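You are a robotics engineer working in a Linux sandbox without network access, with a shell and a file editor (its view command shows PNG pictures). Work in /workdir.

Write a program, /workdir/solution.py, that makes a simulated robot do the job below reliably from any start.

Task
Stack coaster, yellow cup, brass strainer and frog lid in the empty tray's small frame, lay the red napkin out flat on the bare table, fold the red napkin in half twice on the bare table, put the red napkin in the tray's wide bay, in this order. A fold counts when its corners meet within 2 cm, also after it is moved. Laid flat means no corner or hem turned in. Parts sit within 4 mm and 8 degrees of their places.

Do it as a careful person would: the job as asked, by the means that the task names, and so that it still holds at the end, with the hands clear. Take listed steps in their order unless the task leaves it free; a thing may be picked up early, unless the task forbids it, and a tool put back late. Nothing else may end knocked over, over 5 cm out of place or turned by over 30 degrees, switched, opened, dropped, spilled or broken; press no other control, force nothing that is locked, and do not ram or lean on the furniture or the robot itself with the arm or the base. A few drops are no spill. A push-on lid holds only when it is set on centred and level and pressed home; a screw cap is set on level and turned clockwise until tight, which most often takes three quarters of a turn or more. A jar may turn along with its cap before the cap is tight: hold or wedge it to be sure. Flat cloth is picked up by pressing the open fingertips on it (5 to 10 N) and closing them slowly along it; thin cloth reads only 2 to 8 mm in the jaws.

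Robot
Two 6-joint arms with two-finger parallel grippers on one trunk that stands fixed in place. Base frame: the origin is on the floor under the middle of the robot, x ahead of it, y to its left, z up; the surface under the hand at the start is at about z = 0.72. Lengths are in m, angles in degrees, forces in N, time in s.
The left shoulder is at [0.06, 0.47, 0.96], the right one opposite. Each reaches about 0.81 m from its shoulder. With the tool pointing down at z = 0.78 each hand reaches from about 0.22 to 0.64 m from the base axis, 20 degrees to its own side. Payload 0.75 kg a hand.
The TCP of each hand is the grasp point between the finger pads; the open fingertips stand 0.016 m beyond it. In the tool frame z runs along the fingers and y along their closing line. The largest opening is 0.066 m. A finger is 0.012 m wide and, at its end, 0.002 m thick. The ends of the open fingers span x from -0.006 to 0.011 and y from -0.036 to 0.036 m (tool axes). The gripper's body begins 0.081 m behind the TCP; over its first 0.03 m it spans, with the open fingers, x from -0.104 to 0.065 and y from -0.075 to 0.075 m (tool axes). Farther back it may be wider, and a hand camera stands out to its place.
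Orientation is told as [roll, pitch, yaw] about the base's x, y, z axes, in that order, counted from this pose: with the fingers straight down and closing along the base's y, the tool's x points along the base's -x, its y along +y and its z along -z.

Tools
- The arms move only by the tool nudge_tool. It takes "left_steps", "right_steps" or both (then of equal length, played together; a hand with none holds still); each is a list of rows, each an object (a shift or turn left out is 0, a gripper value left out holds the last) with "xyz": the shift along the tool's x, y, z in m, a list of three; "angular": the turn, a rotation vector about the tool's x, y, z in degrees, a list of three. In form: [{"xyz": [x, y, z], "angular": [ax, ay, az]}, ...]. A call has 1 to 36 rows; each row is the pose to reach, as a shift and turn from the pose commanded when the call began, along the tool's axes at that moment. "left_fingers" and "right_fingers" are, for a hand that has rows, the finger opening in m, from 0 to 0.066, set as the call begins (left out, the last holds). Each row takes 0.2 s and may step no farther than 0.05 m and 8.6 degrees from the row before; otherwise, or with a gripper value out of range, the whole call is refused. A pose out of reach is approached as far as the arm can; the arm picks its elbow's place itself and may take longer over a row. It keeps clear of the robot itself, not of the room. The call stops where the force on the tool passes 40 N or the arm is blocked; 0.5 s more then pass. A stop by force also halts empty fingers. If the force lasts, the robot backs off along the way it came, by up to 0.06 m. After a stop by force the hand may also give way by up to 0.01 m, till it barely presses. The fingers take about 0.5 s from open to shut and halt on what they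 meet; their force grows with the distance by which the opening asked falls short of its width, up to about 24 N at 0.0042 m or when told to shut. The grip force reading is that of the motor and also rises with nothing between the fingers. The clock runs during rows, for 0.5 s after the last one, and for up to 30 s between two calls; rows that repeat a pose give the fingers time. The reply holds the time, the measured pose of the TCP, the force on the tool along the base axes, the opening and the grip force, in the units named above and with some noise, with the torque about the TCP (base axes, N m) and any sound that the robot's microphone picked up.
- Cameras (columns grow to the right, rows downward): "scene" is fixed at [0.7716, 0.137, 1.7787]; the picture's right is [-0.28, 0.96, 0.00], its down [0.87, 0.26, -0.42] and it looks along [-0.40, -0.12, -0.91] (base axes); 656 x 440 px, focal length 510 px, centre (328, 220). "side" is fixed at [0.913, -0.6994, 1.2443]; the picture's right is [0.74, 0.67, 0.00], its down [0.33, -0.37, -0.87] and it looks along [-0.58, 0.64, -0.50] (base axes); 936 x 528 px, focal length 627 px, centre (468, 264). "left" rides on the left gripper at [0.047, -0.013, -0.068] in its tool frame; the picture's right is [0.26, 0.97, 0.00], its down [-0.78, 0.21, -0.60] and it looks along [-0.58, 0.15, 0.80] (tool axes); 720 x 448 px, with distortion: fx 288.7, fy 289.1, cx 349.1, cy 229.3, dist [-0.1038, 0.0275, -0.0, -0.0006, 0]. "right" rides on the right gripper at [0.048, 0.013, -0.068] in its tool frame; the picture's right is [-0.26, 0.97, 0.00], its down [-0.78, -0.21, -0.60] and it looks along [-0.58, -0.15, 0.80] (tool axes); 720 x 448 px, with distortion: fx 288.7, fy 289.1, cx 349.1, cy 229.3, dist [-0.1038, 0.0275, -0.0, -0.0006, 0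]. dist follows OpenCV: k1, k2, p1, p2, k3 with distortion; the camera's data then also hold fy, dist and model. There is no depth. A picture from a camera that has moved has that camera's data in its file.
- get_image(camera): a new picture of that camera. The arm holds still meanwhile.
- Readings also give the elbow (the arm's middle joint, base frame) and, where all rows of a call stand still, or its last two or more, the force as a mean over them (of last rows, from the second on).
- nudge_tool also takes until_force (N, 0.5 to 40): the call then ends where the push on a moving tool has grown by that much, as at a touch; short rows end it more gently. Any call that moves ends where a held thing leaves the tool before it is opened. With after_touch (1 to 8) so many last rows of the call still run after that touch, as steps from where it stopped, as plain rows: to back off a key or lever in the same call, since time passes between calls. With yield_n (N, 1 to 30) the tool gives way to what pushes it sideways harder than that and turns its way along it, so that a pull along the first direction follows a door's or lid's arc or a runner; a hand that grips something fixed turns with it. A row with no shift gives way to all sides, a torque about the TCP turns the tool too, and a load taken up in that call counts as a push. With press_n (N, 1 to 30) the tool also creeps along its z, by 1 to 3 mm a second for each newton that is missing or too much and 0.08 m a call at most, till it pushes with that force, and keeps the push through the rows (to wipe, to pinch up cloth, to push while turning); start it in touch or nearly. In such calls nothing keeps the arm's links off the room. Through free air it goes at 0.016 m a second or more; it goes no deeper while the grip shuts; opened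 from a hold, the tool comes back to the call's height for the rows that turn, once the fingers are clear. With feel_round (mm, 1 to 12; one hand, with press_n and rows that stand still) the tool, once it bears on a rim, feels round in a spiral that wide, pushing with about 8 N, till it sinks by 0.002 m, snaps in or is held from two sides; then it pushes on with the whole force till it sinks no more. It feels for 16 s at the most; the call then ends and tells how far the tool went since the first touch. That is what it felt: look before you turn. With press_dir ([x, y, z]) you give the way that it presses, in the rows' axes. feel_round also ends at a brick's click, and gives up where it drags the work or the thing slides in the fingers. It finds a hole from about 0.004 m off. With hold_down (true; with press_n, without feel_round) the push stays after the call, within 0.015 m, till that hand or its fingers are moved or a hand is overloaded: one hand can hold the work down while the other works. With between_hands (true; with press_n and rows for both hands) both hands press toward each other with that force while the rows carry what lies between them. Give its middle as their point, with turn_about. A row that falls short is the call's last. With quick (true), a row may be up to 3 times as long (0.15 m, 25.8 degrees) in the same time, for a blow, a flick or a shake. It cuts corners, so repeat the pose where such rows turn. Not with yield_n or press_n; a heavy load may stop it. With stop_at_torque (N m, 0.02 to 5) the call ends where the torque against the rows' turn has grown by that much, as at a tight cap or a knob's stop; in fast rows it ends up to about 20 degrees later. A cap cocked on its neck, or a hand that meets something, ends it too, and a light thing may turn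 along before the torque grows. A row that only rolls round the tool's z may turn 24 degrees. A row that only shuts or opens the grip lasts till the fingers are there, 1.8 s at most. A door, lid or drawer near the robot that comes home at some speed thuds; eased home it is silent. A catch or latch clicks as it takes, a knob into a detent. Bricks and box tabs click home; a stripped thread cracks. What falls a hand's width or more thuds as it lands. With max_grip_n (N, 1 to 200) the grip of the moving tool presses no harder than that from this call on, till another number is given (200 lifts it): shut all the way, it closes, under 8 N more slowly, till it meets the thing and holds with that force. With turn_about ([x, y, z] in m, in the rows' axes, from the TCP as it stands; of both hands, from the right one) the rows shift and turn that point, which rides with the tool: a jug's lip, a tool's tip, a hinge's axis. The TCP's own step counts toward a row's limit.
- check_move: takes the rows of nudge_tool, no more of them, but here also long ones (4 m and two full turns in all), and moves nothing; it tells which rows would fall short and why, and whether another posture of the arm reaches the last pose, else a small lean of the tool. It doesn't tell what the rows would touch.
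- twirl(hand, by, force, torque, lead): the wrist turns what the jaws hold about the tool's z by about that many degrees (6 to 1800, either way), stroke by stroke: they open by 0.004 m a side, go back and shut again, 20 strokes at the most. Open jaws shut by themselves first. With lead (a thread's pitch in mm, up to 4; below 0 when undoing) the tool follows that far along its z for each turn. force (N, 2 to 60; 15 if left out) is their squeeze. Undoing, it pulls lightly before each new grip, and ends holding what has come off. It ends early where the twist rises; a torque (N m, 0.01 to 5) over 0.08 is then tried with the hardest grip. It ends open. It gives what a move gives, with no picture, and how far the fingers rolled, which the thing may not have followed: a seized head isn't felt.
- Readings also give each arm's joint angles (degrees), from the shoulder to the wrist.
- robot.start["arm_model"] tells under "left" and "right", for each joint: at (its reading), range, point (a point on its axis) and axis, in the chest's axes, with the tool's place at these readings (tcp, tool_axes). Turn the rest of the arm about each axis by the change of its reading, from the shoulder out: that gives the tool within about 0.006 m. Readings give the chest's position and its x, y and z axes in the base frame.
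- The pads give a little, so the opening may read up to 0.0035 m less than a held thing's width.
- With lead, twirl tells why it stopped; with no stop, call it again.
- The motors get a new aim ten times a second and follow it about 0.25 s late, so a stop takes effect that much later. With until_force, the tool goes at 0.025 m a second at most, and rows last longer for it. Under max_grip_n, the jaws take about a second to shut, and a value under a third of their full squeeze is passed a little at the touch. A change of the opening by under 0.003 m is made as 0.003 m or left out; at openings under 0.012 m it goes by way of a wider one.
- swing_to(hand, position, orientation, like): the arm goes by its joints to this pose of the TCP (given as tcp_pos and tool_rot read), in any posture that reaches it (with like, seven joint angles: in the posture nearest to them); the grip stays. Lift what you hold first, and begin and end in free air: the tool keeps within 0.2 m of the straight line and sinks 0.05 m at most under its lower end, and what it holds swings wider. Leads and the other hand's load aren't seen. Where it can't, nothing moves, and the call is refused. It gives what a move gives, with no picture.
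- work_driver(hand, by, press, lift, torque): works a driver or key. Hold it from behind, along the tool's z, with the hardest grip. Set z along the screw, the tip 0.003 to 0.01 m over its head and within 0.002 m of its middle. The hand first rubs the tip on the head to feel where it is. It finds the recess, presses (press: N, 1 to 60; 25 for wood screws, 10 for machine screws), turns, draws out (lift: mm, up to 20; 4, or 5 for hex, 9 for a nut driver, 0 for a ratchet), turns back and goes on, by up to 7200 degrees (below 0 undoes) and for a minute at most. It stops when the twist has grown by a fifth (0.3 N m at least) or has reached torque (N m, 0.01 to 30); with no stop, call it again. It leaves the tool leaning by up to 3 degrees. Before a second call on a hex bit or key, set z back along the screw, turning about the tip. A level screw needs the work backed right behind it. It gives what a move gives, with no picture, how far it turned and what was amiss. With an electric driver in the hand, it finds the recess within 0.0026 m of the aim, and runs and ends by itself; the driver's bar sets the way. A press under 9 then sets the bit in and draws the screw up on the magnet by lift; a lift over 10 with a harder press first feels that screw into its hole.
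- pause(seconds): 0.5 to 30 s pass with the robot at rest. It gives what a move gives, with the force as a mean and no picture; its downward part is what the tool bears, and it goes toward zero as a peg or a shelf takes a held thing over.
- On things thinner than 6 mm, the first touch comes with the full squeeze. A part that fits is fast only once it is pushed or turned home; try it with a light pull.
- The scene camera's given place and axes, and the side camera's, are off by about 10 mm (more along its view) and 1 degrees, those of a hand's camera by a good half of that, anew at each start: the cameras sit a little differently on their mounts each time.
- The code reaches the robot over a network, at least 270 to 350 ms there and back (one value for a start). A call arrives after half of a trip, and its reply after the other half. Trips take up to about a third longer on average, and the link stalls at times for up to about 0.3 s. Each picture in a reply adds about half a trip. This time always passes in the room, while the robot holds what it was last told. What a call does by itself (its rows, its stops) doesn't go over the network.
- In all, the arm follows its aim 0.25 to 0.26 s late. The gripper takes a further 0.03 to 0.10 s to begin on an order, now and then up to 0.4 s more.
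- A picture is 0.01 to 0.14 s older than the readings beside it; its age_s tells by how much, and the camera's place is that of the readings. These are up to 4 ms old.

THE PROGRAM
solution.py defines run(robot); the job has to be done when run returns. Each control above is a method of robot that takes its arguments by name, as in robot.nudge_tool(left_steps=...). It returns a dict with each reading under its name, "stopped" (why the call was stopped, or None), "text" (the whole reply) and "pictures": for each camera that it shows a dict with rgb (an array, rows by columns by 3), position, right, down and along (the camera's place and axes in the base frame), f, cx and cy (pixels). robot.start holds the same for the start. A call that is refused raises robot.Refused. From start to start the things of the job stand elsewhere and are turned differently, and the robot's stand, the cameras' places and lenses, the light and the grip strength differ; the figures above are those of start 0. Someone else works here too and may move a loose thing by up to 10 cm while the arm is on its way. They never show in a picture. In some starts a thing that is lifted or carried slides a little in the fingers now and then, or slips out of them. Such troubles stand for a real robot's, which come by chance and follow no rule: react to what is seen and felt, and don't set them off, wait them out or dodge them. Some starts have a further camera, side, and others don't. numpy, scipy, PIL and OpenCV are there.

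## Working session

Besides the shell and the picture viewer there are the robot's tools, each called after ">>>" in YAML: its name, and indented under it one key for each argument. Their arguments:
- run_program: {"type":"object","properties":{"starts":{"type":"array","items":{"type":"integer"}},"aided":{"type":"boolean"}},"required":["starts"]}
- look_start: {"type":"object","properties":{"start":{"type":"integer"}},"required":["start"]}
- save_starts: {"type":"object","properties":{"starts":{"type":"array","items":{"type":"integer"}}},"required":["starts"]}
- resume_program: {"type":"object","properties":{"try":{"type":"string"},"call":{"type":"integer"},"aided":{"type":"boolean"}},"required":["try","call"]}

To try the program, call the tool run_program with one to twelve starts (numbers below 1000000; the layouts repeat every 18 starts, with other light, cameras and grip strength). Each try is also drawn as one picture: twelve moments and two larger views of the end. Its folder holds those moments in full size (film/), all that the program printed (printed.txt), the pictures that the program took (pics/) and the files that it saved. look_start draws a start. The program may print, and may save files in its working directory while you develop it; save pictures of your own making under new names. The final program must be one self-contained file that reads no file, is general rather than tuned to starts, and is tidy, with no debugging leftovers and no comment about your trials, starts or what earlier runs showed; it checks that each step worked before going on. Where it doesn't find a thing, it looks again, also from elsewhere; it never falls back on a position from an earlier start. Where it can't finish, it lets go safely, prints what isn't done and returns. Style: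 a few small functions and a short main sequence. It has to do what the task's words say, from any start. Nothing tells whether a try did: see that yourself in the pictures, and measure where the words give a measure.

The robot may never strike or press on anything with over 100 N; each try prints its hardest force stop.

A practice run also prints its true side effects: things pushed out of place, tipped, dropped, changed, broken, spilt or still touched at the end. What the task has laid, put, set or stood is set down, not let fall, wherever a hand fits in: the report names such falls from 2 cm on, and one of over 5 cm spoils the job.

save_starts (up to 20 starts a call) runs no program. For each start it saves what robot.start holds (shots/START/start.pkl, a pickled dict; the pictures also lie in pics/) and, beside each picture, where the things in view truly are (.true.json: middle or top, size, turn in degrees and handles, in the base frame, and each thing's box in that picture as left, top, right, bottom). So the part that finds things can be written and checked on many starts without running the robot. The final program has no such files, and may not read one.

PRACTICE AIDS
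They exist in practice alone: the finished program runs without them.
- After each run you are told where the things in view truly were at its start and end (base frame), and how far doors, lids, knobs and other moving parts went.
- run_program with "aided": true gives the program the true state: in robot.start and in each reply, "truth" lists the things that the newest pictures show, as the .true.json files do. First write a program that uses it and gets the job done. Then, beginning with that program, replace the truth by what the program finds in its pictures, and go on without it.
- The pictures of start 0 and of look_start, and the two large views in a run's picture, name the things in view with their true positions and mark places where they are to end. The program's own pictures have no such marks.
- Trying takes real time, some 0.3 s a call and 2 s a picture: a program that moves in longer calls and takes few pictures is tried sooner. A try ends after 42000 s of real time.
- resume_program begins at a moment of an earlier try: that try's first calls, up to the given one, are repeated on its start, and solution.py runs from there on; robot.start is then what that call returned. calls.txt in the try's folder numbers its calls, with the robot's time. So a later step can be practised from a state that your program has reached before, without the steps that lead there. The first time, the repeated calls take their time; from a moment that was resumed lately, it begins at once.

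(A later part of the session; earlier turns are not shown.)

```bash
cd /workdir; cat src/h_fold.py src/h_turn.py src/i_main.py; ls dev; cat b.sh l.sh
```

```text
# ---------------------------------------------------------------- the first fold
# The hands pinch both ends of the napkin's middle line and lift it by them. Then they draw it toward the robot
# and down, so that the two hanging halves come to lie on each other.
P = {}

RIDGE = (0.001, 20, 6, 3)    # how readily hands yield that hold this line
HEMS = ([0, 3], [1, 2])      # near and far corner of the left and the right hem
PINCH, PRESS = 0.033, 8      # finger opening and force with which the pinch begins
# Stations of the draw: distance from its end, height, and tilt of the hands.
DRAW = [(.21, .15, 10), (.21, .125, 10), (.16, .095, 10), (.11, .08, 15), (.055, .055, 25), (0, .02, 35)]


def radial(arm, point, line):
    """The heading along a line that points away from the arm's shoulder."""
    outward = heading(point - arm.shoulder)
    return outward + wrap(line - outward, 180)


def hem_axes(corners, hem):
    """The directions along a hem, and out of the cloth there."""
    near, far = corners[hem]
    along = unit(far - near)
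    return along, np.cross(along, UP) * np.sign(np.cross(along, UP) @ (near - corners.mean(0)))


def hem_ends(outlines, corners, hem):
    """Both ends of a hem, each in the outline for its corner; None where hidden."""
    along, out = hem_axes(corners, hem)
    return [outlines[k].farthest(corners[k], way * along + .3 * out) for k, way in zip(hem, (-1, 1))]


def corner_outlines(rig, corners):
    """The napkin's outline at each corner, as the hand on that side sees it from above."""
    outlines, line = {}, heading(corners[0] - corners[1])
    for pair in zip(*HEMS):
        rig.travel({arm: aimed(at_height(corners[k], 0), radial(arm, corners.mean(0), line), 0, .09)
                    for arm, k in zip(rig.arms, pair)}, over=.07, grip=.06)
        for arm, k in zip(rig.arms, pair):
            outlines[k] = Outline(rig.look(arm), .6 * corners[k] + .4 * corners.mean(0), .14)
    return outlines


def hem_middle(outlines, corners, hem):
    """The point that is to be pinched, or None if the hem is not where it was."""
    (along, out), ends = hem_axes(corners, hem), hem_ends(outlines, corners, hem)
    if any(end is None for end in ends):
        return None
    middle = np.mean(ends, 0) - along * .001
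    rim = np.vstack([outlines[k].rim[outlines[k].real] for k in hem]) - middle
    rim = rim[(np.abs(rim @ along) < .03) & (np.abs(rim @ out) < .035)]
    return at_height(middle + out * (np.median(rim @ out) - .012), .002) if len(rim) > 30 else None


def line_grips(rig, points):
    """Both hands' poses on two points: in reach, clear of each other and leaning inward a little."""
    leans, line = np.arange(-50, 51, 5), heading(points[0] - points[1])
    picks = np.indices((len(leans), len(leans))).reshape(2, -1)
    poses = {arm: np.array([edge_pose(point, radial(arm, np.mean(points, 0), line), lean) for lean in leans])[pick]
             for arm, point, pick in zip(rig.arms, points, picks)}
    strain = rig.room.strain(poses, {arm: PINCH + .008 for arm in rig.arms}, rig.arms).max(1)
    best = np.argmin(((leans[picks] - 15) ** 2).sum(0) / 1e6 + strain)
    DBG('grips', leans[picks[:, best]], strain[best], points)
    return {arm: poses[arm][best] for arm in poses} if strain[best] < Room.MARGIN else None


def bear_down(rig, shifts, grip=None):
    """Presses the hands on the table while their fingertips swing along it, about the point where the arm gives."""
    swings = {arm: np.r_[shift[:2], 0, np.cross(shift, UP) / .28] for arm, shift in shifts.items()}
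    down = -unit(sum(arm.pose[2, :3] for arm in shifts))
    rig.send({arm: [arm.row(nudged(arm.sent, swing * share)) for share in (.5, 1, 1)] for arm, swing in swings.items()},
             grip, {"press_n": PRESS, "press_dir": down.tolist()})


def land(rig, arm, goal):
    """Presses the open fingertips on the cloth, again and again until they are centred on the goal."""
    aim, inward = goal, unit((arm.shoulder - goal[:3, 3]) * [1, 1, 0])
    for attempt in range(4):
        for height in (.05, .03)[not attempt:]:
            rig.move(lifted({arm: aim}, height))
        rig.move({arm: aim}, speed=0.04, free=False)
        bear_down(rig, {arm: inward * .0056})
        miss = (arm.tip - goal[:3, 3]) * [1, 1, 0]
        DBG('land', arm, goal)
        if abs(miss @ goal[:3, 1]) < .0015 and norm(miss) < .004:
            break
        aim = shifted(aim, -miss)


def iron(rig, arm, goal):
    """Presses flat the pleat that an earlier pinch has left."""
    for width in (.026, .004):
        rig.move(lifted({arm: goal}, .025), grip=width)
        rig.move({arm: goal}, speed=0.04, free=False)
        rig.press(arm, 10, 3)
        rig.move(lifted({arm: goal}, .04))
    rig.move(lifted({arm: goal}, .04), grip=PINCH)


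def pinch_line(rig, goals, pleated):
    """Shuts both hands on the cloth at once, so that one ridge rises between them."""
    rig.travel(lifted(goals, .04), over=.06, give=RIDGE, grip=PINCH, max_grip_n=200)
    for arm in pleated:
        iron(rig, arm, goals[arm])
    DBG('before', goals, PINCH)
    for arm in sorted(goals, key=lambda arm: goals[arm][0, 3]):
        land(rig, arm, goals[arm])
    DBG('stage', goals, PINCH)
    for width in (PINCH - .008, PINCH - .016):
        bear_down(rig, {arm: (goals[arm][:3, 3] - arm.tip) * .8 for arm in goals}, width)
        DBG('stage', goals, PINCH)
    rig.stay(rig.arms, grip=0)


def uneven(rig, before, goals):
    """The hands that hold no cloth, or have not drawn it in alike from both sides."""
    corners, view, arms = before.corners(), rig.look(), []
    after = [Outline(view, corner, .07) for corner in corners]
    for arm, hem in zip(rig.arms, HEMS):
        along, drift = hem_axes(corners, hem)[0], arm.tip - goals[arm][:3, 3]
        ends = zip(hem_ends([before] * 4, corners, hem), hem_ends(after, corners, hem), (1, -1))
        drawn = [way * ((new - old - drift) @ along + .002) for old, new, way in ends if old is not None and new is not None]
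        DBG('drawn', arm, drawn)
        even = drawn and np.ptp(drawn) < .013 and abs(np.mean(drawn) - .014) < .008
        arms += [] if even and has_cloth(arm) else [arm]
    return arms


def pinch_middle(rig):
    """Pinches the napkin's middle line, anew while the pinch is uneven. Returns the line's length, or None."""
    pleated = []
    for attempt in range(3):
        outline = overview(rig)
        corners = outline.corners()
        outlines = corner_outlines(rig, corners)
        points = [hem_middle(outlines, corners, hem) for hem in HEMS]
        if goals := all(point is not None for point in points) and line_grips(rig, points):
            pinch_line(rig, goals, pleated)
            pleated = uneven(rig, outline, goals)
            if not pleated or (attempt == 2 and has_cloth(*rig.arms)):
                return norm(points[0] - points[1])
            bear_down(rig, {arm: 0 * UP for arm in rig.arms}, PINCH)
            let_go(rig, rig.arms, PINCH)
    return None


def carried(held, place, yaw, tilt):
    """The hands that hold a line, moved so that it lies at a place across a heading, and tilted toward that."""
    left, right = (pose[:3, 3] for pose in held.values())
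    motion = level(place, yaw) @ np.linalg.inv(level(at_height((left + right) / 2, 0), heading(left - right) - 90))
    return {arm: tilted(motion @ pose, yaw, tilt) for arm, pose in held.items()}


def draw_stations(held, end):
    return [carried(held, end + [ahead, 0, height], 0, tilt) for ahead, height, tilt in DRAW]


def draw_ends(rig):
    """Points where the draw can end, each with a cost: best with a gap to the dish, and in reach of the left hand."""
    x = max(rig.room.edge + .016, .305)
    low, high = lane(rig.room, x, SIDE / 2 + .012)
    ends = [at_height([x + ahead, aside], 0)
            for aside in np.linspace(max(low, -.1), max(min(high, .12), low), 13) for ahead in (0, .012, .025)]
    return [(abs(end[1] - max(.045, low + .07)) + abs(end[0] - .33) + 4 * max(norm((end - rig.left.shoulder)[:2]) - .55, 0), end)
            for end in ends]


def easiest_end(rig, held):
    """The end of the draw for which the hands have to turn aside least."""
    def cost(option):
        stations = fill(draw_stations(held, option[1]), 0.04, 12)
        eased, strain = rig.ease(stations, RIDGE)
        twist = max(norm(gap(planned[arm], poses[arm])[1][::2]) for planned, poses in zip(stations, eased) for arm in held)
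        return option[0] + 15 * strain + .2 * twist

    return min(draw_ends(rig), key=cost)[1]


def draw_down(rig, slack):
    """Lifts the pinched line, pulls it taut, draws the napkin down toward the robot and lets go."""
    line = rig.left.tip - rig.right.tip
    held = {arm: shifted(arm.pose, unit(line) * slack * side / 2) for arm, side in zip(rig.arms, (1, -1))}
    (ahead, height, tilt), yaw, end = DRAW[0], wrap(heading(line) - 90), easiest_end(rig, held)
    first, last = at_height(rig.right.tip + line / 2, height), end + [ahead, 0, height]
    rig.steer(lifted(held, .03), give=RIDGE, speed=0.08)
    rig.steer(lifted(held, height - .005), give=RIDGE, speed=0.08)
    rig.steer(*[carried(held, first + (last - first) * share ** 2, yaw * (1 - share), tilt * share)
                for share in (.25, .5, .75, 1)], give=RIDGE, speed=0.1)
    rig.steer(*draw_stations(held, end)[1:], give=RIDGE, speed=0.06)
    DBG('down', end)
    rig.stay(rig.arms, grip=.025)
    rig.steer({arm: shifted(arm.pose, [-.012, 0, .03]) for arm in rig.arms}, speed=0.05)
    rig.steer(lifted(now(rig.arms), .05), give=FREE)


def fold_once(rig):
    """Folds the flat napkin in half. True if it then lies as a neat strip."""
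    length = pinch_middle(rig)
    if not length:
        return False
    draw_down(rig, np.clip(P.get('taut', .266) - length, .01, .03))
    return overview(rig).fills(.283, .143, .018)


# ---------------------------------------------------------------- the second fold, and stowing
# One hand lifts an end of the folded napkin a little by its crease. The other one passes a finger under the raised
# hem and along it to the open corner. So it takes all layers there by their faces, flat and in line.

# Stations of that finger: shares of its depth and of the hem, height and share of its roll; and height of the crease.
SLIDE = [(-.9, 1, .03, 1, .05), (-.3, 1, .014, 1, .05), (.95, 1, .004, 1, .05), (1, .45, .003, .5, .048), (1, 0, .003, 0, .025)]


class End:
    """The right (side 1) or left end of the folded napkin. Its axes run into the cloth, to the crease and up."""

    def __init__(self, corner, yaw, side, opposite=None):
        self.corner, self.yaw, self.side, self.opposite = at_height(corner, 0), yaw, side, opposite
        self.axes = np.array([toward(yaw), toward(yaw + 90 * side), UP])

    def at(self, *offset):
        return self.corner + np.array(offset) @ self.axes

    def sight(self, view):
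        """Puts the open corner where a picture shows it. False if it does not."""
        corner = Outline(view, self.corner, .08, .006).squared(self.corner, -self.axes[:2])
        DBG('sight', self, corner)
        self.corner = self.corner if corner is None else corner
        return corner is not None

    def crease_hand(self, tip, share):
        """The hand that holds the crease, after a share of the turn."""
        return tilted(hand_pose(tip, self.yaw + 190 + 135 * share), self.yaw - 125, 32)

    def corner_hand(self, tip, tilt, lean, roll=0):
        """The hand that holds the open corner, tilted into the cloth, leaning and rolled away from the crease."""
        return tilted(hand_pose(tip, self.yaw - (90 + roll) * self.side, lean), self.yaw, tilt)


def standing(pose, width, point):
    """The tilted hand, opened to a width, with the middle of its lower fingertip just over a point."""
    edge = apply(pose, [[x, -np.sign(pose[2, 1]) * (width / 2 + .002), 0] for x in (-.006, .011)])
    return shifted(pose, point - np.r_[edge.mean(0)[:2], edge[:, 2].min()])


def pinch_crease(rig, arm, end, guess, along):
    """Pins the layers near the crease's end with one fingertip, and rolls the crease up against it with the other."""
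    width, tilt = P.get('w', .036), P.get('tilt', 7)
    rig.travel({arm: aimed(guess, end.yaw + 180, 20, .09)}, grip=width, max_grip_n=200)
    crease = Outline(rig.look(arm), guess, .07, .006).squared(guess, end.axes[:2] * [[-1], [1]])
    if crease is None:
        return False
    DBG('crease', end, crease)
    goal = cheapest(rig, arm, [(abs(lean - 20), standing(tilted(hand_pose(crease, end.yaw + 180, lean), end.yaw - 90 * end.side, tilt),
                                                         width, crease + [along, .012, .002] @ end.axes))
                               for lean in range(5, 51, 5)], width)
    rig.steer({arm: shifted(goal, UP * .03)})
    rig.lower({arm: goal}, hover=.012, within=.003)
    for grip in (width, .026, .016, 0):
        rig.press(arm, P.get('fm', 5), 3, grip=grip)
        DBG('closing', arm)
    DBG('pinched', end, arm)
    return has_cloth(arm)


def ear_length(view):
    """How far the cloth reaches up the lower finger of the open hand."""
    backs, across = np.meshgrid(np.arange(0, .05, .001), -np.sign(view.hand[2, 1]) * np.arange(.018, .04, .001))
    tints = view.from_above(apply(view.hand, np.dstack([0 * backs - .012, across, -backs])))[0]
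    return .007 + .65 * backs[tints[..., 0] - tints[..., 1] > .2].max(initial=0)


def take_corner(rig, arm, lifter, end, bite):
    """Raises the pinched crease, slides a finger in under it and on to the open corner, and shuts the hand there."""
    def raised(height):
        return {lifter: shifted(pinch, [0, -height ** 2 / .22, height] @ end.axes)}

    def slide(tilt, lean, back, roll):
        run = (lifter.tip - end.corner) @ end.axes[1] - bite
        return [{arm: standing(end.corner_hand(end.corner, tilt, lean - back * rolled, roll * rolled), OPEN,
                               end.at(into * bite, bite - .005 + run * share, height))} | raised(crease)
                for into, share, height, rolled, crease in SLIDE]

    pinch = tilted(lifter.pose, end.yaw - 90 * end.side, max(30 - np.degrees(abs(lifter.pose[2, 1])), 0))
    rig.steer(raised(.03), raised(.05), speed=0.05)
    if not (end.sight(rig.look(arm)) and has_cloth(lifter)):
        rig.steer(raised(.015), speed=0.05)
        return False
    way = min((slide(*angles) for angles in product((57, 53, 49, 45), (10, -5), (0, 12, 24), (0, 15, 30))),
              key=lambda way: max(rig.strain(way), .002))
    for part in (way[:2], way[2:3], way[3:]):
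        rig.steer(*part, give=(.001, 5, 10, 10), speed=0.05)
        DBG('slide', end, arm)
    finger = arm.pose[:3, 1] * -np.sign(arm.pose[2, 1]) * arm.width / 2
    end.bite, end.span = end.axes @ (arm.tip + finger - end.corner), (pinch[:3, 3] - arm.tip) @ end.axes[1]
    end.ear = ear_length(rig.look(arm))
    rig.steer({arm: shifted(arm.pose, .6 * finger)}, give=FREE, grip=0, speed=0.03)
    return has_cloth(arm, lifter)


def slip_off(rig, arm):
    """Opens the hand a little and draws it back along its fingers."""
    rig.stay([arm], grip=.024)
    rig.steer({arm: arm.pose @ frame(position=-UP * .05)}, give=FREE, speed=0.06)


def take_end(rig, side, along, bite, thickness):
    """Takes an end of the folded napkin in both hands, anew while layers are missing. Returns the end, or None."""
    lifter, taker = rig.arms[::side]
    for least in (thickness, 0, 0):
        corners = overview(rig).corners()
        crease, corner, opposite = corners[[1, 2, 3] if side > 0 else [0, 3, 2]]
        end = End(corner, heading(side * np.array([1, -1, -1, 1]) @ corners), side, opposite)
        DBG('end', end)
        rig.travel({taker: end.corner_hand(end.at(-.03, -.01, .085), 30, 0)}, grip=OPEN, max_grip_n=200)
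        taken = pinch_crease(rig, lifter, end, crease, along) and take_corner(rig, taker, lifter, end, bite)
        DBG('taken', end, taken)
        if taken and taker.width > least:
            return end
        for arm in (taker, lifter):
            slip_off(rig, arm)
    return None


def turn_over(rig, end):
    """Draws the strip along by its held end, turns that over like a page and lays it on the other end.

    How high the end is lifted sets the length of the upper half. If that is short, it drags the lower corner along.
    """
    def hands(angle, radius):
        ray, share = [-np.cos(np.radians(angle)), 0, np.sin(np.radians(angle))] @ far.axes, angle / 180
        tip = far.at(-SIDE / 2, end.bite[1] - P.get('out', .003) * share, .004) + ray * radius
        return {rig.left: far.crease_hand(tip + far.axes[1] * (end.span - .002 - .002 * share) + ray * (end.ear - .008) * share, share),
                rig.right: far.corner_hand(tip, 60 - 50 * share, 10)}

    def swing(*stations):
        rig.steer(*[hands(*station) for station in stations], give=(.002, 15, 20, 15), speed=0.06)
        view, lower, before = rig.look(rig.right), End(far.corner, -90, -1), far.corner
        view.clear[:, :int(view.project(rig.right.tip)[0]) + 10] = 0
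        lower.sight(view)
        far.corner = lower.corner
        DBG('far', far)
        return far.corner[1] - before[1]

    x, y, _ = end.opposite
    clear = DISH.place[1] + .085 * np.abs(toward(DISH.yaw)).sum()
    far, lift, reach = End([x, min(max(clear + SIDE / 2 + .01, (x - .42) / 2), y)], 90, 1), SIDE / 2 - end.ear - P.get('lift', .013), SIDE / 2 - end.ear - P.get('reach', .011)
    first = hands(25, .09)
    ahead = far.axes[0] * max(rig.right.tip[1] - first[rig.right][1, 3] - .02, 0)
    rig.steer({arm: shifted(first[arm], ahead) for arm in rig.arms}, give=(.002, 15, 20, 15), speed=0.06, free=False)
    swing((25, .09), (60, .08))
    for attempt in range(3):
        swing((90, lift), (120, lift - .005))
        dragged = swing((145, reach), (165, reach))
        if dragged < .005:
            break
        swing((130, lift - .015))
        lift += dragged / 2
    rig.steer(hands(P.get('last', 174), reach), give=(.002, 15, 20, 15), speed=0.04, free=False)
    DBG('far', far)
    smooth_off(rig, rig.arms, far.axes[0])


def smooth_off(rig, arms, way):
    """Lets go of corners that stand up between the fingers, and wipes them down along a way."""
    rig.stay(arms, grip=P.get('op', .026))
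    DBG('off', arms[-1])
    rig.steer({arm: shifted(arm.pose, way * P.get('wipe', .045) + UP * .004) for arm in arms}, give=(.002, 15, 20, 15), speed=0.04)
    DBG('off', arms[-1])
    rig.steer(lifted(now(arms), .07), give=FREE)


def fold_again(rig):
    """Folds the strip in half."""
    end = take_end(rig, 1, P.get('along2', .025), P.get('bite2', .028), 0)
    if not end:
        return False
    turn_over(rig, end)
    return overview(rig).fills(.145, .14, .018)


def fold_napkin(rig):
    """Lays the napkin out and folds it twice; begins anew if a fold does not come out."""
    for attempt in range(P.get('tries', 3)):
        lay_out(rig)
        if fold_once(rig) and fold_again(rig):
            return
        let_go(rig, rig.arms)
    raise Trouble("the corners do not meet")


# Stations of the hand that lays the folded napkin down: x, y and height from its middle, lean and tilt.
STAND = [(-.005, -.07, .19, 30, 0), (-.005, -.074, .15, 30, 5), (.012, -.055, .122, 20, 15), (.02, -.012, .095, 13, 28),
         (.024, .018, .058, 12, 38), (.032, .028, .03, 12, 40), (.044, .032, .02, 12, 40)]


def make_room(rig):
    """Draws the folded napkin away from the stack, if a hand would not fit between them."""
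    corners = overview(rig).corners()
    by = corners[[0, 3], 1].mean() - TRAY.place[1] + .3
    if by > .015:
        tow(rig, corners[1:3].mean(0) + [0, .035, 0], toward(-90) * by)


def stow(rig):
    """Lifts the folded napkin by its open corner, stands it on its fold in the tray's wide bay and lays it down."""
    def hand(place, x, y, height, lean, tilt):
        return {rig.left: place @ tilted(hand_pose([x, y, height], 0, lean), -90, tilt)}

    make_room(rig)
    end = take_end(rig, -1, P.get('along3', .04), P.get('bite3', .035), P.get('thick', .0024))
    if not end:
        raise Trouble("cannot pick up the folded napkin")
    slip_off(rig, rig.right)
    park(rig, [rig.right])
    here, bay = level(end.at(.07, .07, 0), end.yaw + 90), TRAY.pose @ frame(position=[0, .044, .006])
    rig.steer(*[hand(here, *station) for station in ((.04, .03, .07, 15, 32), (.01, .02, .13, 25, 15), (-.02, .03, .19, 30, 0))], speed=0.08)
    DBG('carry', 'up')
    rig.travel(hand(bay, 0, -.02, .28, 30, 0), over=.29, give=HELD, speed=0.12)
    for way in (STAND[:2], STAND[2:4], STAND[4:]):
        rig.steer(*[hand(bay, *station) for station in way], give=(.002, 15, 20, 15), speed=0.07)
        DBG('carry', 'lay')
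    slip_off(rig, rig.left)
    DBG('off', rig.left)
    if not overview(rig).fills(.145, .14, .03):
        raise Trouble("the napkin has come unfolded")


def DBG(*a):
    pass


# ---------------------------------------------------------------- the job

def withdraw(rig):
    """Sets down whatever the hands still hold, and takes them clear."""
    for arm in rig.arms:
        if .0006 < arm.width < .059:
            floor = rig.room.top_near(arm.tip, .03) + .003
            rig.move({arm: shifted(arm.pose, UP * min(0, floor - arm.tip[2]))}, speed=0.04, free=False, until_force=10)
            rig.stay([arm], grip=OPEN)
            rig.move(lifted(now([arm]), .06), speed=0.06)
    park(rig)


def run(robot):
    rig = Rig(robot)
    steps = {"find the things": survey,
             **{f"stack the {part.name}": partial(stack, part=part) for part in PARTS},
             "lay out and fold the napkin": fold_napkin,
             "put the napkin in the tray": stow}
    try:
        for name in list(steps):
            steps[name](rig)
            del steps[name]
    except Trouble as trouble:
        print(f"Not done: {'; '.join(steps)}. Reason: {trouble}.")
        with suppress(Trouble):
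            withdraw(rig)
cam.py
col.py
fit0.py
fit1.py
fit2.py
fric.py
hooks.py
kin.py
log1.py
log2.py
log3.py
pt.py
q.txt
sfm.py
st.py
t1.py
var.py
x1.py
x10.py
x11.py
x12.py
x13.py
x14.py
x15.py
x2.py
x20.py
x21.py
x22.py
x23.py
x24.py
x25.py
x26.py
x27.py
x3.py
x30.py
x31.py
x32.py
x33.py
x34.py
x35.py
x36.py
x37.py
x38.py
x39.py
x4.py
x40.py
x41.py
x42.py
x43.py
x44.py
x45.py
x46.py
x5.py
x6.py
x7.py
x8.py
x9.py
#!/bin/sh
cd /workdir; ./build.sh dev/st.py dev/pt.py dev/log3.py dev/var.py dev/x44.py "$@"
#!/bin/sh
# l.sh RUN [regex] [width]: RES lines
for d in runs/$1_*; do echo "== $d"; grep ^RES $d/dev.txt | grep -E "${2:-.}" | cut -c5-${3:-200} | sed 's/, /,/g; s/  */ /g'; done
```

```bash
cd /workdir; cat src/a_base.py src/b1_room.py src/b2_robot.py
```

```text
"""Stacks a guest tea set in its tray, then lays out, folds and stows the napkin.

The scene camera finds things and checks each step; the hand cameras calibrate the arms
and measure close up. A hand's pose is that of the point between its fingertips.
Lengths are in metres and angles in degrees unless a comment says otherwise.
"""
import copy
from collections import namedtuple
from contextlib import suppress
from functools import partial
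from itertools import permutations, product, takewhile

import cv2
import numpy as np
from scipy import ndimage
from scipy.optimize import least_squares
from scipy.spatial.transform import Rotation

TABLE = 0.72                 # height of the table top
TIP = 0.016                  # fingertips beyond the TCP
OPEN = 0.066                 # largest finger opening
UP = np.array([0.0, 0.0, 1.0])


class Trouble(Exception):
    """A step that could not be done."""


# ---------------------------------------------------------------- geometry

def turn(vector):
    """Rotation matrix of a rotation vector in radians."""
    return cv2.Rodrigues(np.asarray(vector, float))[0]


def frame(rotation=np.eye(3), position=(0, 0, 0)):
    pose = np.eye(4)
    pose[:3, :3], pose[:3, 3] = rotation, position
    return pose


def level(position, yaw=0.0):
    return frame(turn(UP * np.radians(yaw)), position)


def hand_pose(tip, yaw=0.0, lean=0.0):
    """Fingers down, closing across the heading yaw and leaning toward it."""
    return level(tip, yaw) @ frame(turn([0, -np.radians(lean), 0]) @ np.diag([-1.0, 1, -1]))


def aimed(target, yaw, lean, away):
    """A hand pose at a distance from the target, which then shows clear of the fingers in its camera."""
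    return hand_pose(target, yaw, lean) @ frame(position=[0.3 * away - 0.014, 0, -away])


def shifted(pose, by):
    return frame(position=by) @ pose


def nudged(pose, change):
    """The pose after a shift and a turn (radians) about its own origin."""
    return frame(turn(change[3:]) @ pose[:3, :3], pose[:3, 3] + change[:3])


def tilted(pose, yaw, tilt):
    """The hand with its fingers swung toward a heading."""
    return nudged(pose, np.r_[0, 0, 0, -toward(yaw + 90) * np.radians(tilt)])


def apply(pose, points):
    return np.asarray(points) @ pose[:3, :3].T + pose[:3, 3]


def gap(a, b):
    """Shift and rotation vector (radians) from pose a to pose b, in base axes."""
    return b[:3, 3] - a[:3, 3], Rotation.from_matrix(b[:3, :3] @ a[:3, :3].T).as_rotvec()


def between(a, b, share):
    shift, spin = gap(a, b)
    return frame(turn(spin * share) @ a[:3, :3], a[:3, 3] + shift * share)


def norm(v):
    return np.linalg.norm(v, axis=-1)


def dot(a, b):
    return np.sum(a * b, axis=-1)


def unit(v):
    return v / (norm(v)[..., None] + 1e-12)


def heading(v):
    return np.degrees(np.arctan2(v[1], v[0]))


def toward(yaw):
    return np.array([np.cos(np.radians(yaw)), np.sin(np.radians(yaw)), 0.0])


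def wrap(angle, period=360):
    return (angle + period / 2) % period - period / 2


def at_height(point, height):
    return np.array([point[0], point[1], TABLE + height])


# ---------------------------------------------------------------- keeping clear

def hand_balls():
    """Balls that enclose a hand, fingers first: x, y, z and radius in its frame, and the side it opens to."""
    fingers = [(0, side * r / 2, -back, r, side) for back, r in ((.03, .009), (.055, .015), (.08, .021))
               for side in (-1, 1)]
    rail = [(x, y, -.11, .017, 0) for x in (-.015, .015) for y in (-.06, -.03, 0, .03, .06)]
    camera = [(x, y, -.093, .016, 0) for x in (.04, .053) for y in (-.012, .012)]
    rest = [(-.05, 0, -.125, .025, 0), (-.085, 0, -.125, .028, 0), (-.085, 0, -.15, .025, 0),
            (0, 0, -.15, .04, 0), (0, 0, -.19, .04, 0)]
    return np.array(fingers + rail + camera + rest)


class Room:
    """What the arms must keep clear of, and how far poses fail to."""

    BALLS = hand_balls()
    RADII = np.r_[BALLS[:, 3], [.04] * 5]
    MARGIN = 0.007

    def __init__(self):
        self.boxes, self.edge = {}, None
        self.put("platform", [-.04, 0, .81], [.218, .62, .05])

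    def put(self, name, middle, half, yaw=0.0):
        self.boxes[name] = (level(middle, yaw), np.array(half))

    def top_near(self, point, radius):
        """The height of the tallest thing on the table within a radius of a point."""
        return max([TABLE] + [pose[2, 3] + half[2] for pose, half in self.boxes.values() if norm(
            np.maximum(np.abs((point - pose[:3, 3]) @ pose[:3, :2]) - half[:2], 0)) <= radius])

    def bare(self, points, margin):
        """Whether all points lie on the bare table, with a margin to its edge and to the things on it."""
        return all(point[0] > self.edge + margin and self.top_near(point, margin) == TABLE for point in points)

    def arm_strain(self, arm, poses, width, stretch=0):
        """For a stack of poses: the centres of the arm's balls, and by how much each limit is passed."""
        elbow, wrist, angles = arm.posture(poses)
        local = self.BALLS[:, :3] + np.outer(self.BALLS[:, 4], [0, width / 2, 0])
        hand = np.einsum("nij,kj->nki", poses[:, :3, :3], local) + poses[:, None, :3, 3]
        balls = np.hstack([hand, wrist[:, None] + (elbow - wrist)[:, None] * np.linspace(0, 1, 5)[:, None]])
        span = norm(wrist - arm.shoulder)[:, None]
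        down, aside = angles[:, 1:2] * np.cos(np.radians(angles[:, :1])), angles[:, 1:2] * np.sin(np.radians(angles[:, :1]))
        over = [span - 0.57 - stretch, 0.2 - span, (np.abs(angles[:, 1:]) - [118, 162]) / 500, (29 - down - np.hypot(aside, 10)) / 500,
                (TABLE + self.MARGIN + self.RADII - balls[..., 2])[:, 6:]]
        for pose, half in self.boxes.values():
            beyond = np.abs((balls - pose[:3, 3]) @ pose[:3, :3]) - half
            over.append(self.RADII + self.MARGIN - norm(np.maximum(beyond, 0)) - np.minimum(beyond.max(-1), 0))
        return balls, np.hstack(over)

    def strain(self, poses, widths, moving):
        """By how much the moving arms pass each limit, for stacks of poses of one or both arms."""
        parts = [self.arm_strain(arm, poses[arm], widths[arm]) for arm in poses]
        over = [part[1] for arm, part in zip(poses, parts) if arm in moving]
        if len(parts) == 2:
            apart = norm(parts[0][0][:, :, None] - parts[1][0][:, None]) - self.RADII - self.RADII[:, None]
            over.append((3 * self.MARGIN - apart.min(-1)) / 2)
        return np.maximum(np.hstack(over), 0)

    def ease(self, goals, widths, give, change=None):
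        """Poses near the goals that pass no limit, the change that leads to them and the strain left.

        give tells, for each arm that may yield, how readily it does: the shift, then the turns
        about its heading, its closing line and the vertical.
        """
        scale = np.concatenate([np.r_[[g[0]] * 3, np.radians(g[1:])] for g in give.values()])
        last = np.zeros(len(scale)) if change is None else change
        change, probes = last, np.vstack([np.zeros(len(scale)), np.eye(len(scale)) * 0.01])

        def varied(changes):
            poses = {arm: np.repeat(goal[None], len(changes), 0) for arm, goal in goals.items()}
            for arm, part in zip(give, np.split(changes * scale, len(give), 1)):
                axes = level([0, 0, 0], heading(goals[arm][:3, 1]) - 90)[:3, :3]
                tilt, spin = (Rotation.from_rotvec(part[:, 3:] * share @ axes.T) for share in ([1, 1, 0], [0, 0, 1]))
                poses[arm][:, :3, :3] = (spin * tilt).as_matrix() @ goals[arm][:3, :3]
                poses[arm][:, :3, 3] += part[:, :3]
            return poses

        for count in range(30):
            over = self.strain(varied(change + probes), widths, give) / 0.001
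            slope = (over[1:] - over[0]) / 0.01
            step = np.linalg.solve(slope @ slope.T + np.eye(len(scale)), -slope @ over[0] - change + 0.5 * last)
            if norm(step) < 0.01:
                break
            change = change + step / max(1, norm(step) / (0.5 * 0.85 ** count))
        poses = varied(change[None])
        return {arm: poses[arm][0] for arm in give}, change, self.strain(poses, widths, give).max()


# ---------------------------------------------------------------- the robot

# How readily a hand yields, as Room.ease takes it.
FREE = (0.01, 15, 15, 15)    # empty, in the air
HELD = (0, 15, 20, 15)       # with cloth in its fingers
LEVEL = (0, 0, 15, 4)        # both fingertips at one height


class Arm:
    """Kinematics of one arm, with its lag and the errors that its readings do not show."""

    JOINTS = [0, 1, 3, 4, 5, 6]
    # Spread of the errors: joint zeros (radians), base shift, camera shift and turn.
    SPREAD = np.array([.012, .008, .008, .04, .04, .05] + [.006] * 3 + [.004] * 3 + [.008] * 3)
    # How far friction lets each joint trail its command.
    PLAY = np.radians([.15, .65, .42, .1, .12, .1])

    def __init__(self, side, start):
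        model, chest = start["arm_model"][side], np.array(start["chest position"])
        self.side = side
        self.zero = np.radians(model["at"])[self.JOINTS]
        self.limits = np.radians(model["range"])[self.JOINTS]
        self.points = np.array(model["point"])[self.JOINTS] + chest
        self.axes = unit(np.array(model["axis"])[self.JOINTS])
        tool = Rotation.from_matrix(np.array(model["tool_axes"]).T).as_matrix()
        self.tool = frame(tool, model["tcp"] + chest) @ frame(position=UP * TIP)
        self.shoulder = self.points[1]
        self.error, self.wood = np.zeros(len(self.SPREAD)), None
        self.floor = 0.0             # how high the fingertips seem to be when they touch the table
        self.note(start)
        self.play = np.zeros(6)
        self.take_stock()

    def note(self, reply):
        angles = Rotation.from_euler("xyz", reply[self.side + "_tool_rot"], degrees=True)
        tcp = frame(angles.as_matrix() @ np.diag([-1.0, 1, -1]), reply[self.side + "_tcp_pos"])
        self.read = tcp @ frame(position=UP * TIP)
        self.joints = self.solve(self.read, np.radians(reply[self.side + "_joint angles"])[self.JOINTS])[0]
        self.width = reply[self.side + "_grip_width"]

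    def take_stock(self):
        """Counts what the hand has missed so far as done, so that the next move makes up for it."""
        self.sent = self.chain(self.joints + self.play)[0]

    def chain(self, joints):
        """The hand's pose, and a point and the axis of each joint."""
        pose, points, axes = np.eye(4), [], []
        for point, axis, angle in zip(self.points, self.axes, joints - self.zero):
            points.append(apply(pose, point))
            axes.append(pose[:3, :3] @ axis)
            spin = turn(axis * angle)
            pose = pose @ frame(spin, point - spin @ point)
        return pose @ self.tool, np.array(points), np.array(axes)

    def solve(self, pose, joints):
        """Joint angles near the given ones for a pose, and how far they miss it."""
        for _ in range(25):
            now, points, axes = self.chain(joints)
            miss = np.concatenate(gap(now, pose))
            if norm(miss) < 2e-5:
                break
            slope = np.hstack([np.cross(axes, now[:3, 3] - points), axes]).T
            step = slope.T @ np.linalg.solve(slope @ slope.T + 1e-4 * np.eye(6), miss)
            joints = np.clip(joints + step / max(1, 2 * norm(step)), *self.limits.T)
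        return joints, norm(miss)

    def posture(self, poses):
        """For a stack of hand poses: elbows, wrists, and the wrist's swing, bend and roll in degrees."""
        fingers = poses[:, :3, 2]
        wrist = poses[:, :3, 3] - 0.216 * fingers
        span = norm(wrist - self.shoulder)[:, None]
        out = (wrist - self.shoulder) / span
        hinge = unit(np.cross(UP, out))
        along = (span ** 2 + 0.306 ** 2 - 0.3 ** 2) / (2 * span)
        elbow = self.shoulder + out * along + np.cross(out, hinge) * np.sqrt(np.maximum(0.306 ** 2 - along ** 2, 0))
        fore = unit(wrist - elbow)
        axis = unit(np.cross(fore, fingers))
        swing, roll, flat = (np.arctan2(dot(np.cross(a, b), about), dot(a, b)) for a, b, about in (
            (hinge, axis, fore), (axis, poses[:, :3, 1], fingers), (hinge, poses[:, :3, 1], fingers)))
        bend = np.arccos(np.clip(dot(fore, fingers), -1, 1))
        return elbow, wrist, np.degrees([swing, bend, flat + wrap(roll - flat, 2 * np.pi)]).T

    def halfway(self, a, b):
        """A pose between two, on the way round that the wrist can roll."""
        outward = np.array([heading(pose[:3, 3] - self.shoulder) for pose in (a, b)])
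        first, last = outward + wrap([heading(pose[:3, 1]) - 90 for pose in (a, b)] - outward)
        half = np.r_[0, 0, 0, UP * np.radians(last - first) / 2]
        return between(nudged(a, half), nudged(b, -half), 0.5)

    def true_pose(self, joints, error):
        return shifted(self.chain(joints + error[:6])[0], error[6:9])

    @property
    def pose(self):
        return self.true_pose(self.joints, self.error)

    @property
    def tip(self):
        return self.pose[:3, 3]

    def pressing(self, force):
        """The options that make a call press straight down."""
        return {"press_n": force, "press_dir": (-self.pose[2, :3]).tolist()}

    def outline(self):
        """Centres and radii of balls that cover the whole arm."""
        elbow, wrist, _ = self.posture(self.pose[None])
        links = np.vstack([np.linspace(wrist[0], elbow[0], 12), np.linspace(elbow[0], self.shoulder, 10)])
        hand = Room.BALLS[:, :3] + np.outer(Room.BALLS[:, 4], [0, self.width / 2, 0])
        tips = [(0, side * self.width / 2, -back) for side in (-1, 1) for back in (.005, .017, .042)]
        return (np.vstack([apply(self.pose, np.vstack([hand, tips])), links]),
                np.r_[Room.BALLS[:, 3], [.005, .007, .012] * 2, [.03] * 12, [.045] * 10])

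    def lead(self, poses):
        """Commands that take the hand truly through the poses, each with the joints' share of play."""
        joints, anchor, play, last, out = self.joints, self.joints, self.play, self.sent, []
        for pose in poses:
            joints = self.solve(shifted(pose, -self.error[6:9]), joints + self.error[:6])[0] - self.error[:6]
            moved = np.abs(joints - anchor) > 0.001
            play = np.where(moved, self.PLAY * np.sign(joints - anchor), play)
            anchor = np.where(moved, joints, anchor)
            command = self.chain(anchor + play)[0]
            shift, spin = gap(last, command)
            last = between(last, command, 1 / max(1, norm(shift) / 0.046, norm(spin) / 0.11))
            out.append((last, play))
        return out

    def row(self, command):
        """The step from the last command to this one, as nudge_tool takes it."""
        step = frame(position=UP * TIP) @ np.linalg.inv(self.sent) @ command @ frame(position=-UP * TIP)
        return {"xyz": step[:3, 3].tolist(),
                "angular": Rotation.from_matrix(step[:3, :3]).as_rotvec(degrees=True).tolist()}


class Rig:
    """Both arms and the cameras."""

    def __init__(self, robot):
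        self.robot = robot
        self.left, self.right = Arm("left", robot.start), Arm("right", robot.start)
        self.arms = (self.left, self.right)
        self.room, self.stand = Room(), Stand()

    def look(self, arm=None):
        """A new picture from a hand's camera, or else from the scene camera."""
        mount = arm or self.stand
        picture = self.robot.get_image(camera=mount.side)["pictures"][mount.side]
        return View(picture, mount, [other for other in self.arms if other is not arm])

    def strain(self, stations):
        """By how much both hands would pass their limits at these stations, all in all."""
        poses = {arm: np.array([station[arm] for station in stations]) for arm in self.arms}
        return norm(self.room.strain(poses, {arm: arm.width for arm in self.arms}, self.arms).max(0))

    def ease(self, stations, give, grip=None):
        """The stations, changed so as to keep clear and in reach, and the worst strain that is left."""
        eased, change, worst = [], None, 0.0
        widths = {arm: arm.width if grip is None or arm not in stations[0] else grip for arm in self.arms}
        for goals in stations:
            poses, change, strain = self.room.ease(now(self.arms) | goals, widths, {arm: give for arm in goals}, change)
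            eased.append(poses)
            worst = max(worst, strain)
        return eased, worst

    def steer(self, *stations, give=HELD, **options):
        """A move on which the hands turn aside as far as they must, and pass by a station that stops them."""
        way = fill([now(stations[0]), *stations], 0.04, 12)
        way, strain = self.ease(way, give, options.get("grip"))
        if strain > Room.MARGIN:
            raise Trouble("no clear way for the arms")
        for attempt in range(3):
            if self.move(*way, **options):
                return True
            reached = np.argmin([sum(norm(arm.tip - goal[:3, 3]) for arm, goal in goals.items()) for goals in way])
            way = way[reached + 2:] or way[-1:]
        return False

    def travel(self, goals, over=0.13, give=FREE, speed=0.17, **options):
        """Takes the hands up to a height over the table, across and down to their goals."""
        def raised(pose):
            return shifted(pose, UP * max(0, TABLE + over - pose[2, 3]))

        first, last = ({arm: raised(poses[arm]) for arm in goals} for poses in (now(goals), goals))
        halfway = {arm: arm.halfway(first[arm], last[arm]) for arm in goals}
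        return self.steer(first, halfway, last, goals, give=give, speed=speed, **options)

    def move(self, *stations, speed=0.14, grip=None, free=True, **options):
        """Takes the hands through stations, each a pose for every moving arm. True unless stopped.

        What a free move misses, the next one makes up for; not so where a touch may hold it back.
        """
        arms = list(stations[0])
        dense = fill([now(arms), *stations], 0.2 * speed, 5.0)
        plans = {arm: arm.lead([station[arm] for station in dense]) for arm in arms}
        for first in range(0, len(dense), 27):
            part = {arm: plan[first:first + 27] for arm, plan in plans.items()}
            if not self.send({arm: [arm.row(pose) for pose, _ in plan] for arm, plan in part.items()}, grip, options):
                return False
            for arm, plan in part.items():
                arm.sent, arm.play = plan[-1]
        for arm in arms:
            if free:
                arm.take_stock()
        return True

    def send(self, rows, grip, options):
        call = dict(options)
        for arm in rows:
            call[arm.side + "_steps"] = rows[arm]
            if grip is not None:
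                call[arm.side + "_fingers"] = float(grip)
        try:
            reply = self.robot.nudge_tool(**call)
        except self.robot.Refused as refusal:
            raise Trouble(f"a move was refused ({refusal})")
        short = bool(reply["stopped"]) or "out of reach" in reply["text"]
        for arm in self.arms:
            arm.note(reply)
            if reply["stopped"] or (arm in rows and (short or "press_n" in options)):
                arm.take_stock()
        return not short

    def lower(self, goals, hover=0.005, within=0.0012, point=(0, 0, 0)):
        """Stops over the goals to correct what a point of the hand misses, then goes down. False if held up."""
        def off(arm):
            return norm(apply(arm.pose - goals[arm], point)[:2]) > within

        if not self.move(lifted(goals, hover), speed=0.045):
            return False
        for _ in range(4):
            if arms := list(filter(off, goals)):
                self.move({arm: shifted(goals[arm], UP * (arm.tip[2] - goals[arm][2, 3] - .0005)) for arm in arms})
        return self.move(goals, speed=0.02, free=False) and all(arm.tip[2] < goals[arm][2, 3] + .004 for arm in goals)

    def stay(self, arms, rows=1, grip=None, **options):
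        self.send({arm: [{"xyz": [0, 0, 0]}] * rows for arm in arms}, grip, options)
        for arm in arms:
            arm.take_stock()

    def press(self, arm, force, rows, grip=None, **options):
        self.stay([arm], rows, grip, **arm.pressing(force), **options)


def now(arms):
    return {arm: arm.pose for arm in arms}


def lifted(poses, height):
    return {arm: shifted(pose, UP * height) for arm, pose in poses.items()}


def fill(stations, shift, spin):
    """The stations after the first, with more between them so that no step exceeds shift or spin."""
    dense = []
    for last, goals in zip(stations, stations[1:]):
        gaps = [gap(last[arm], goals[arm]) for arm in goals]
        count = max(1, int(np.ceil(max(max(norm(s) / shift, np.degrees(norm(r)) / spin) for s, r in gaps))))
        dense += [{arm: between(last[arm], goals[arm], (k + 1) / count) for arm in goals} for k in range(count)]
    return dense
```

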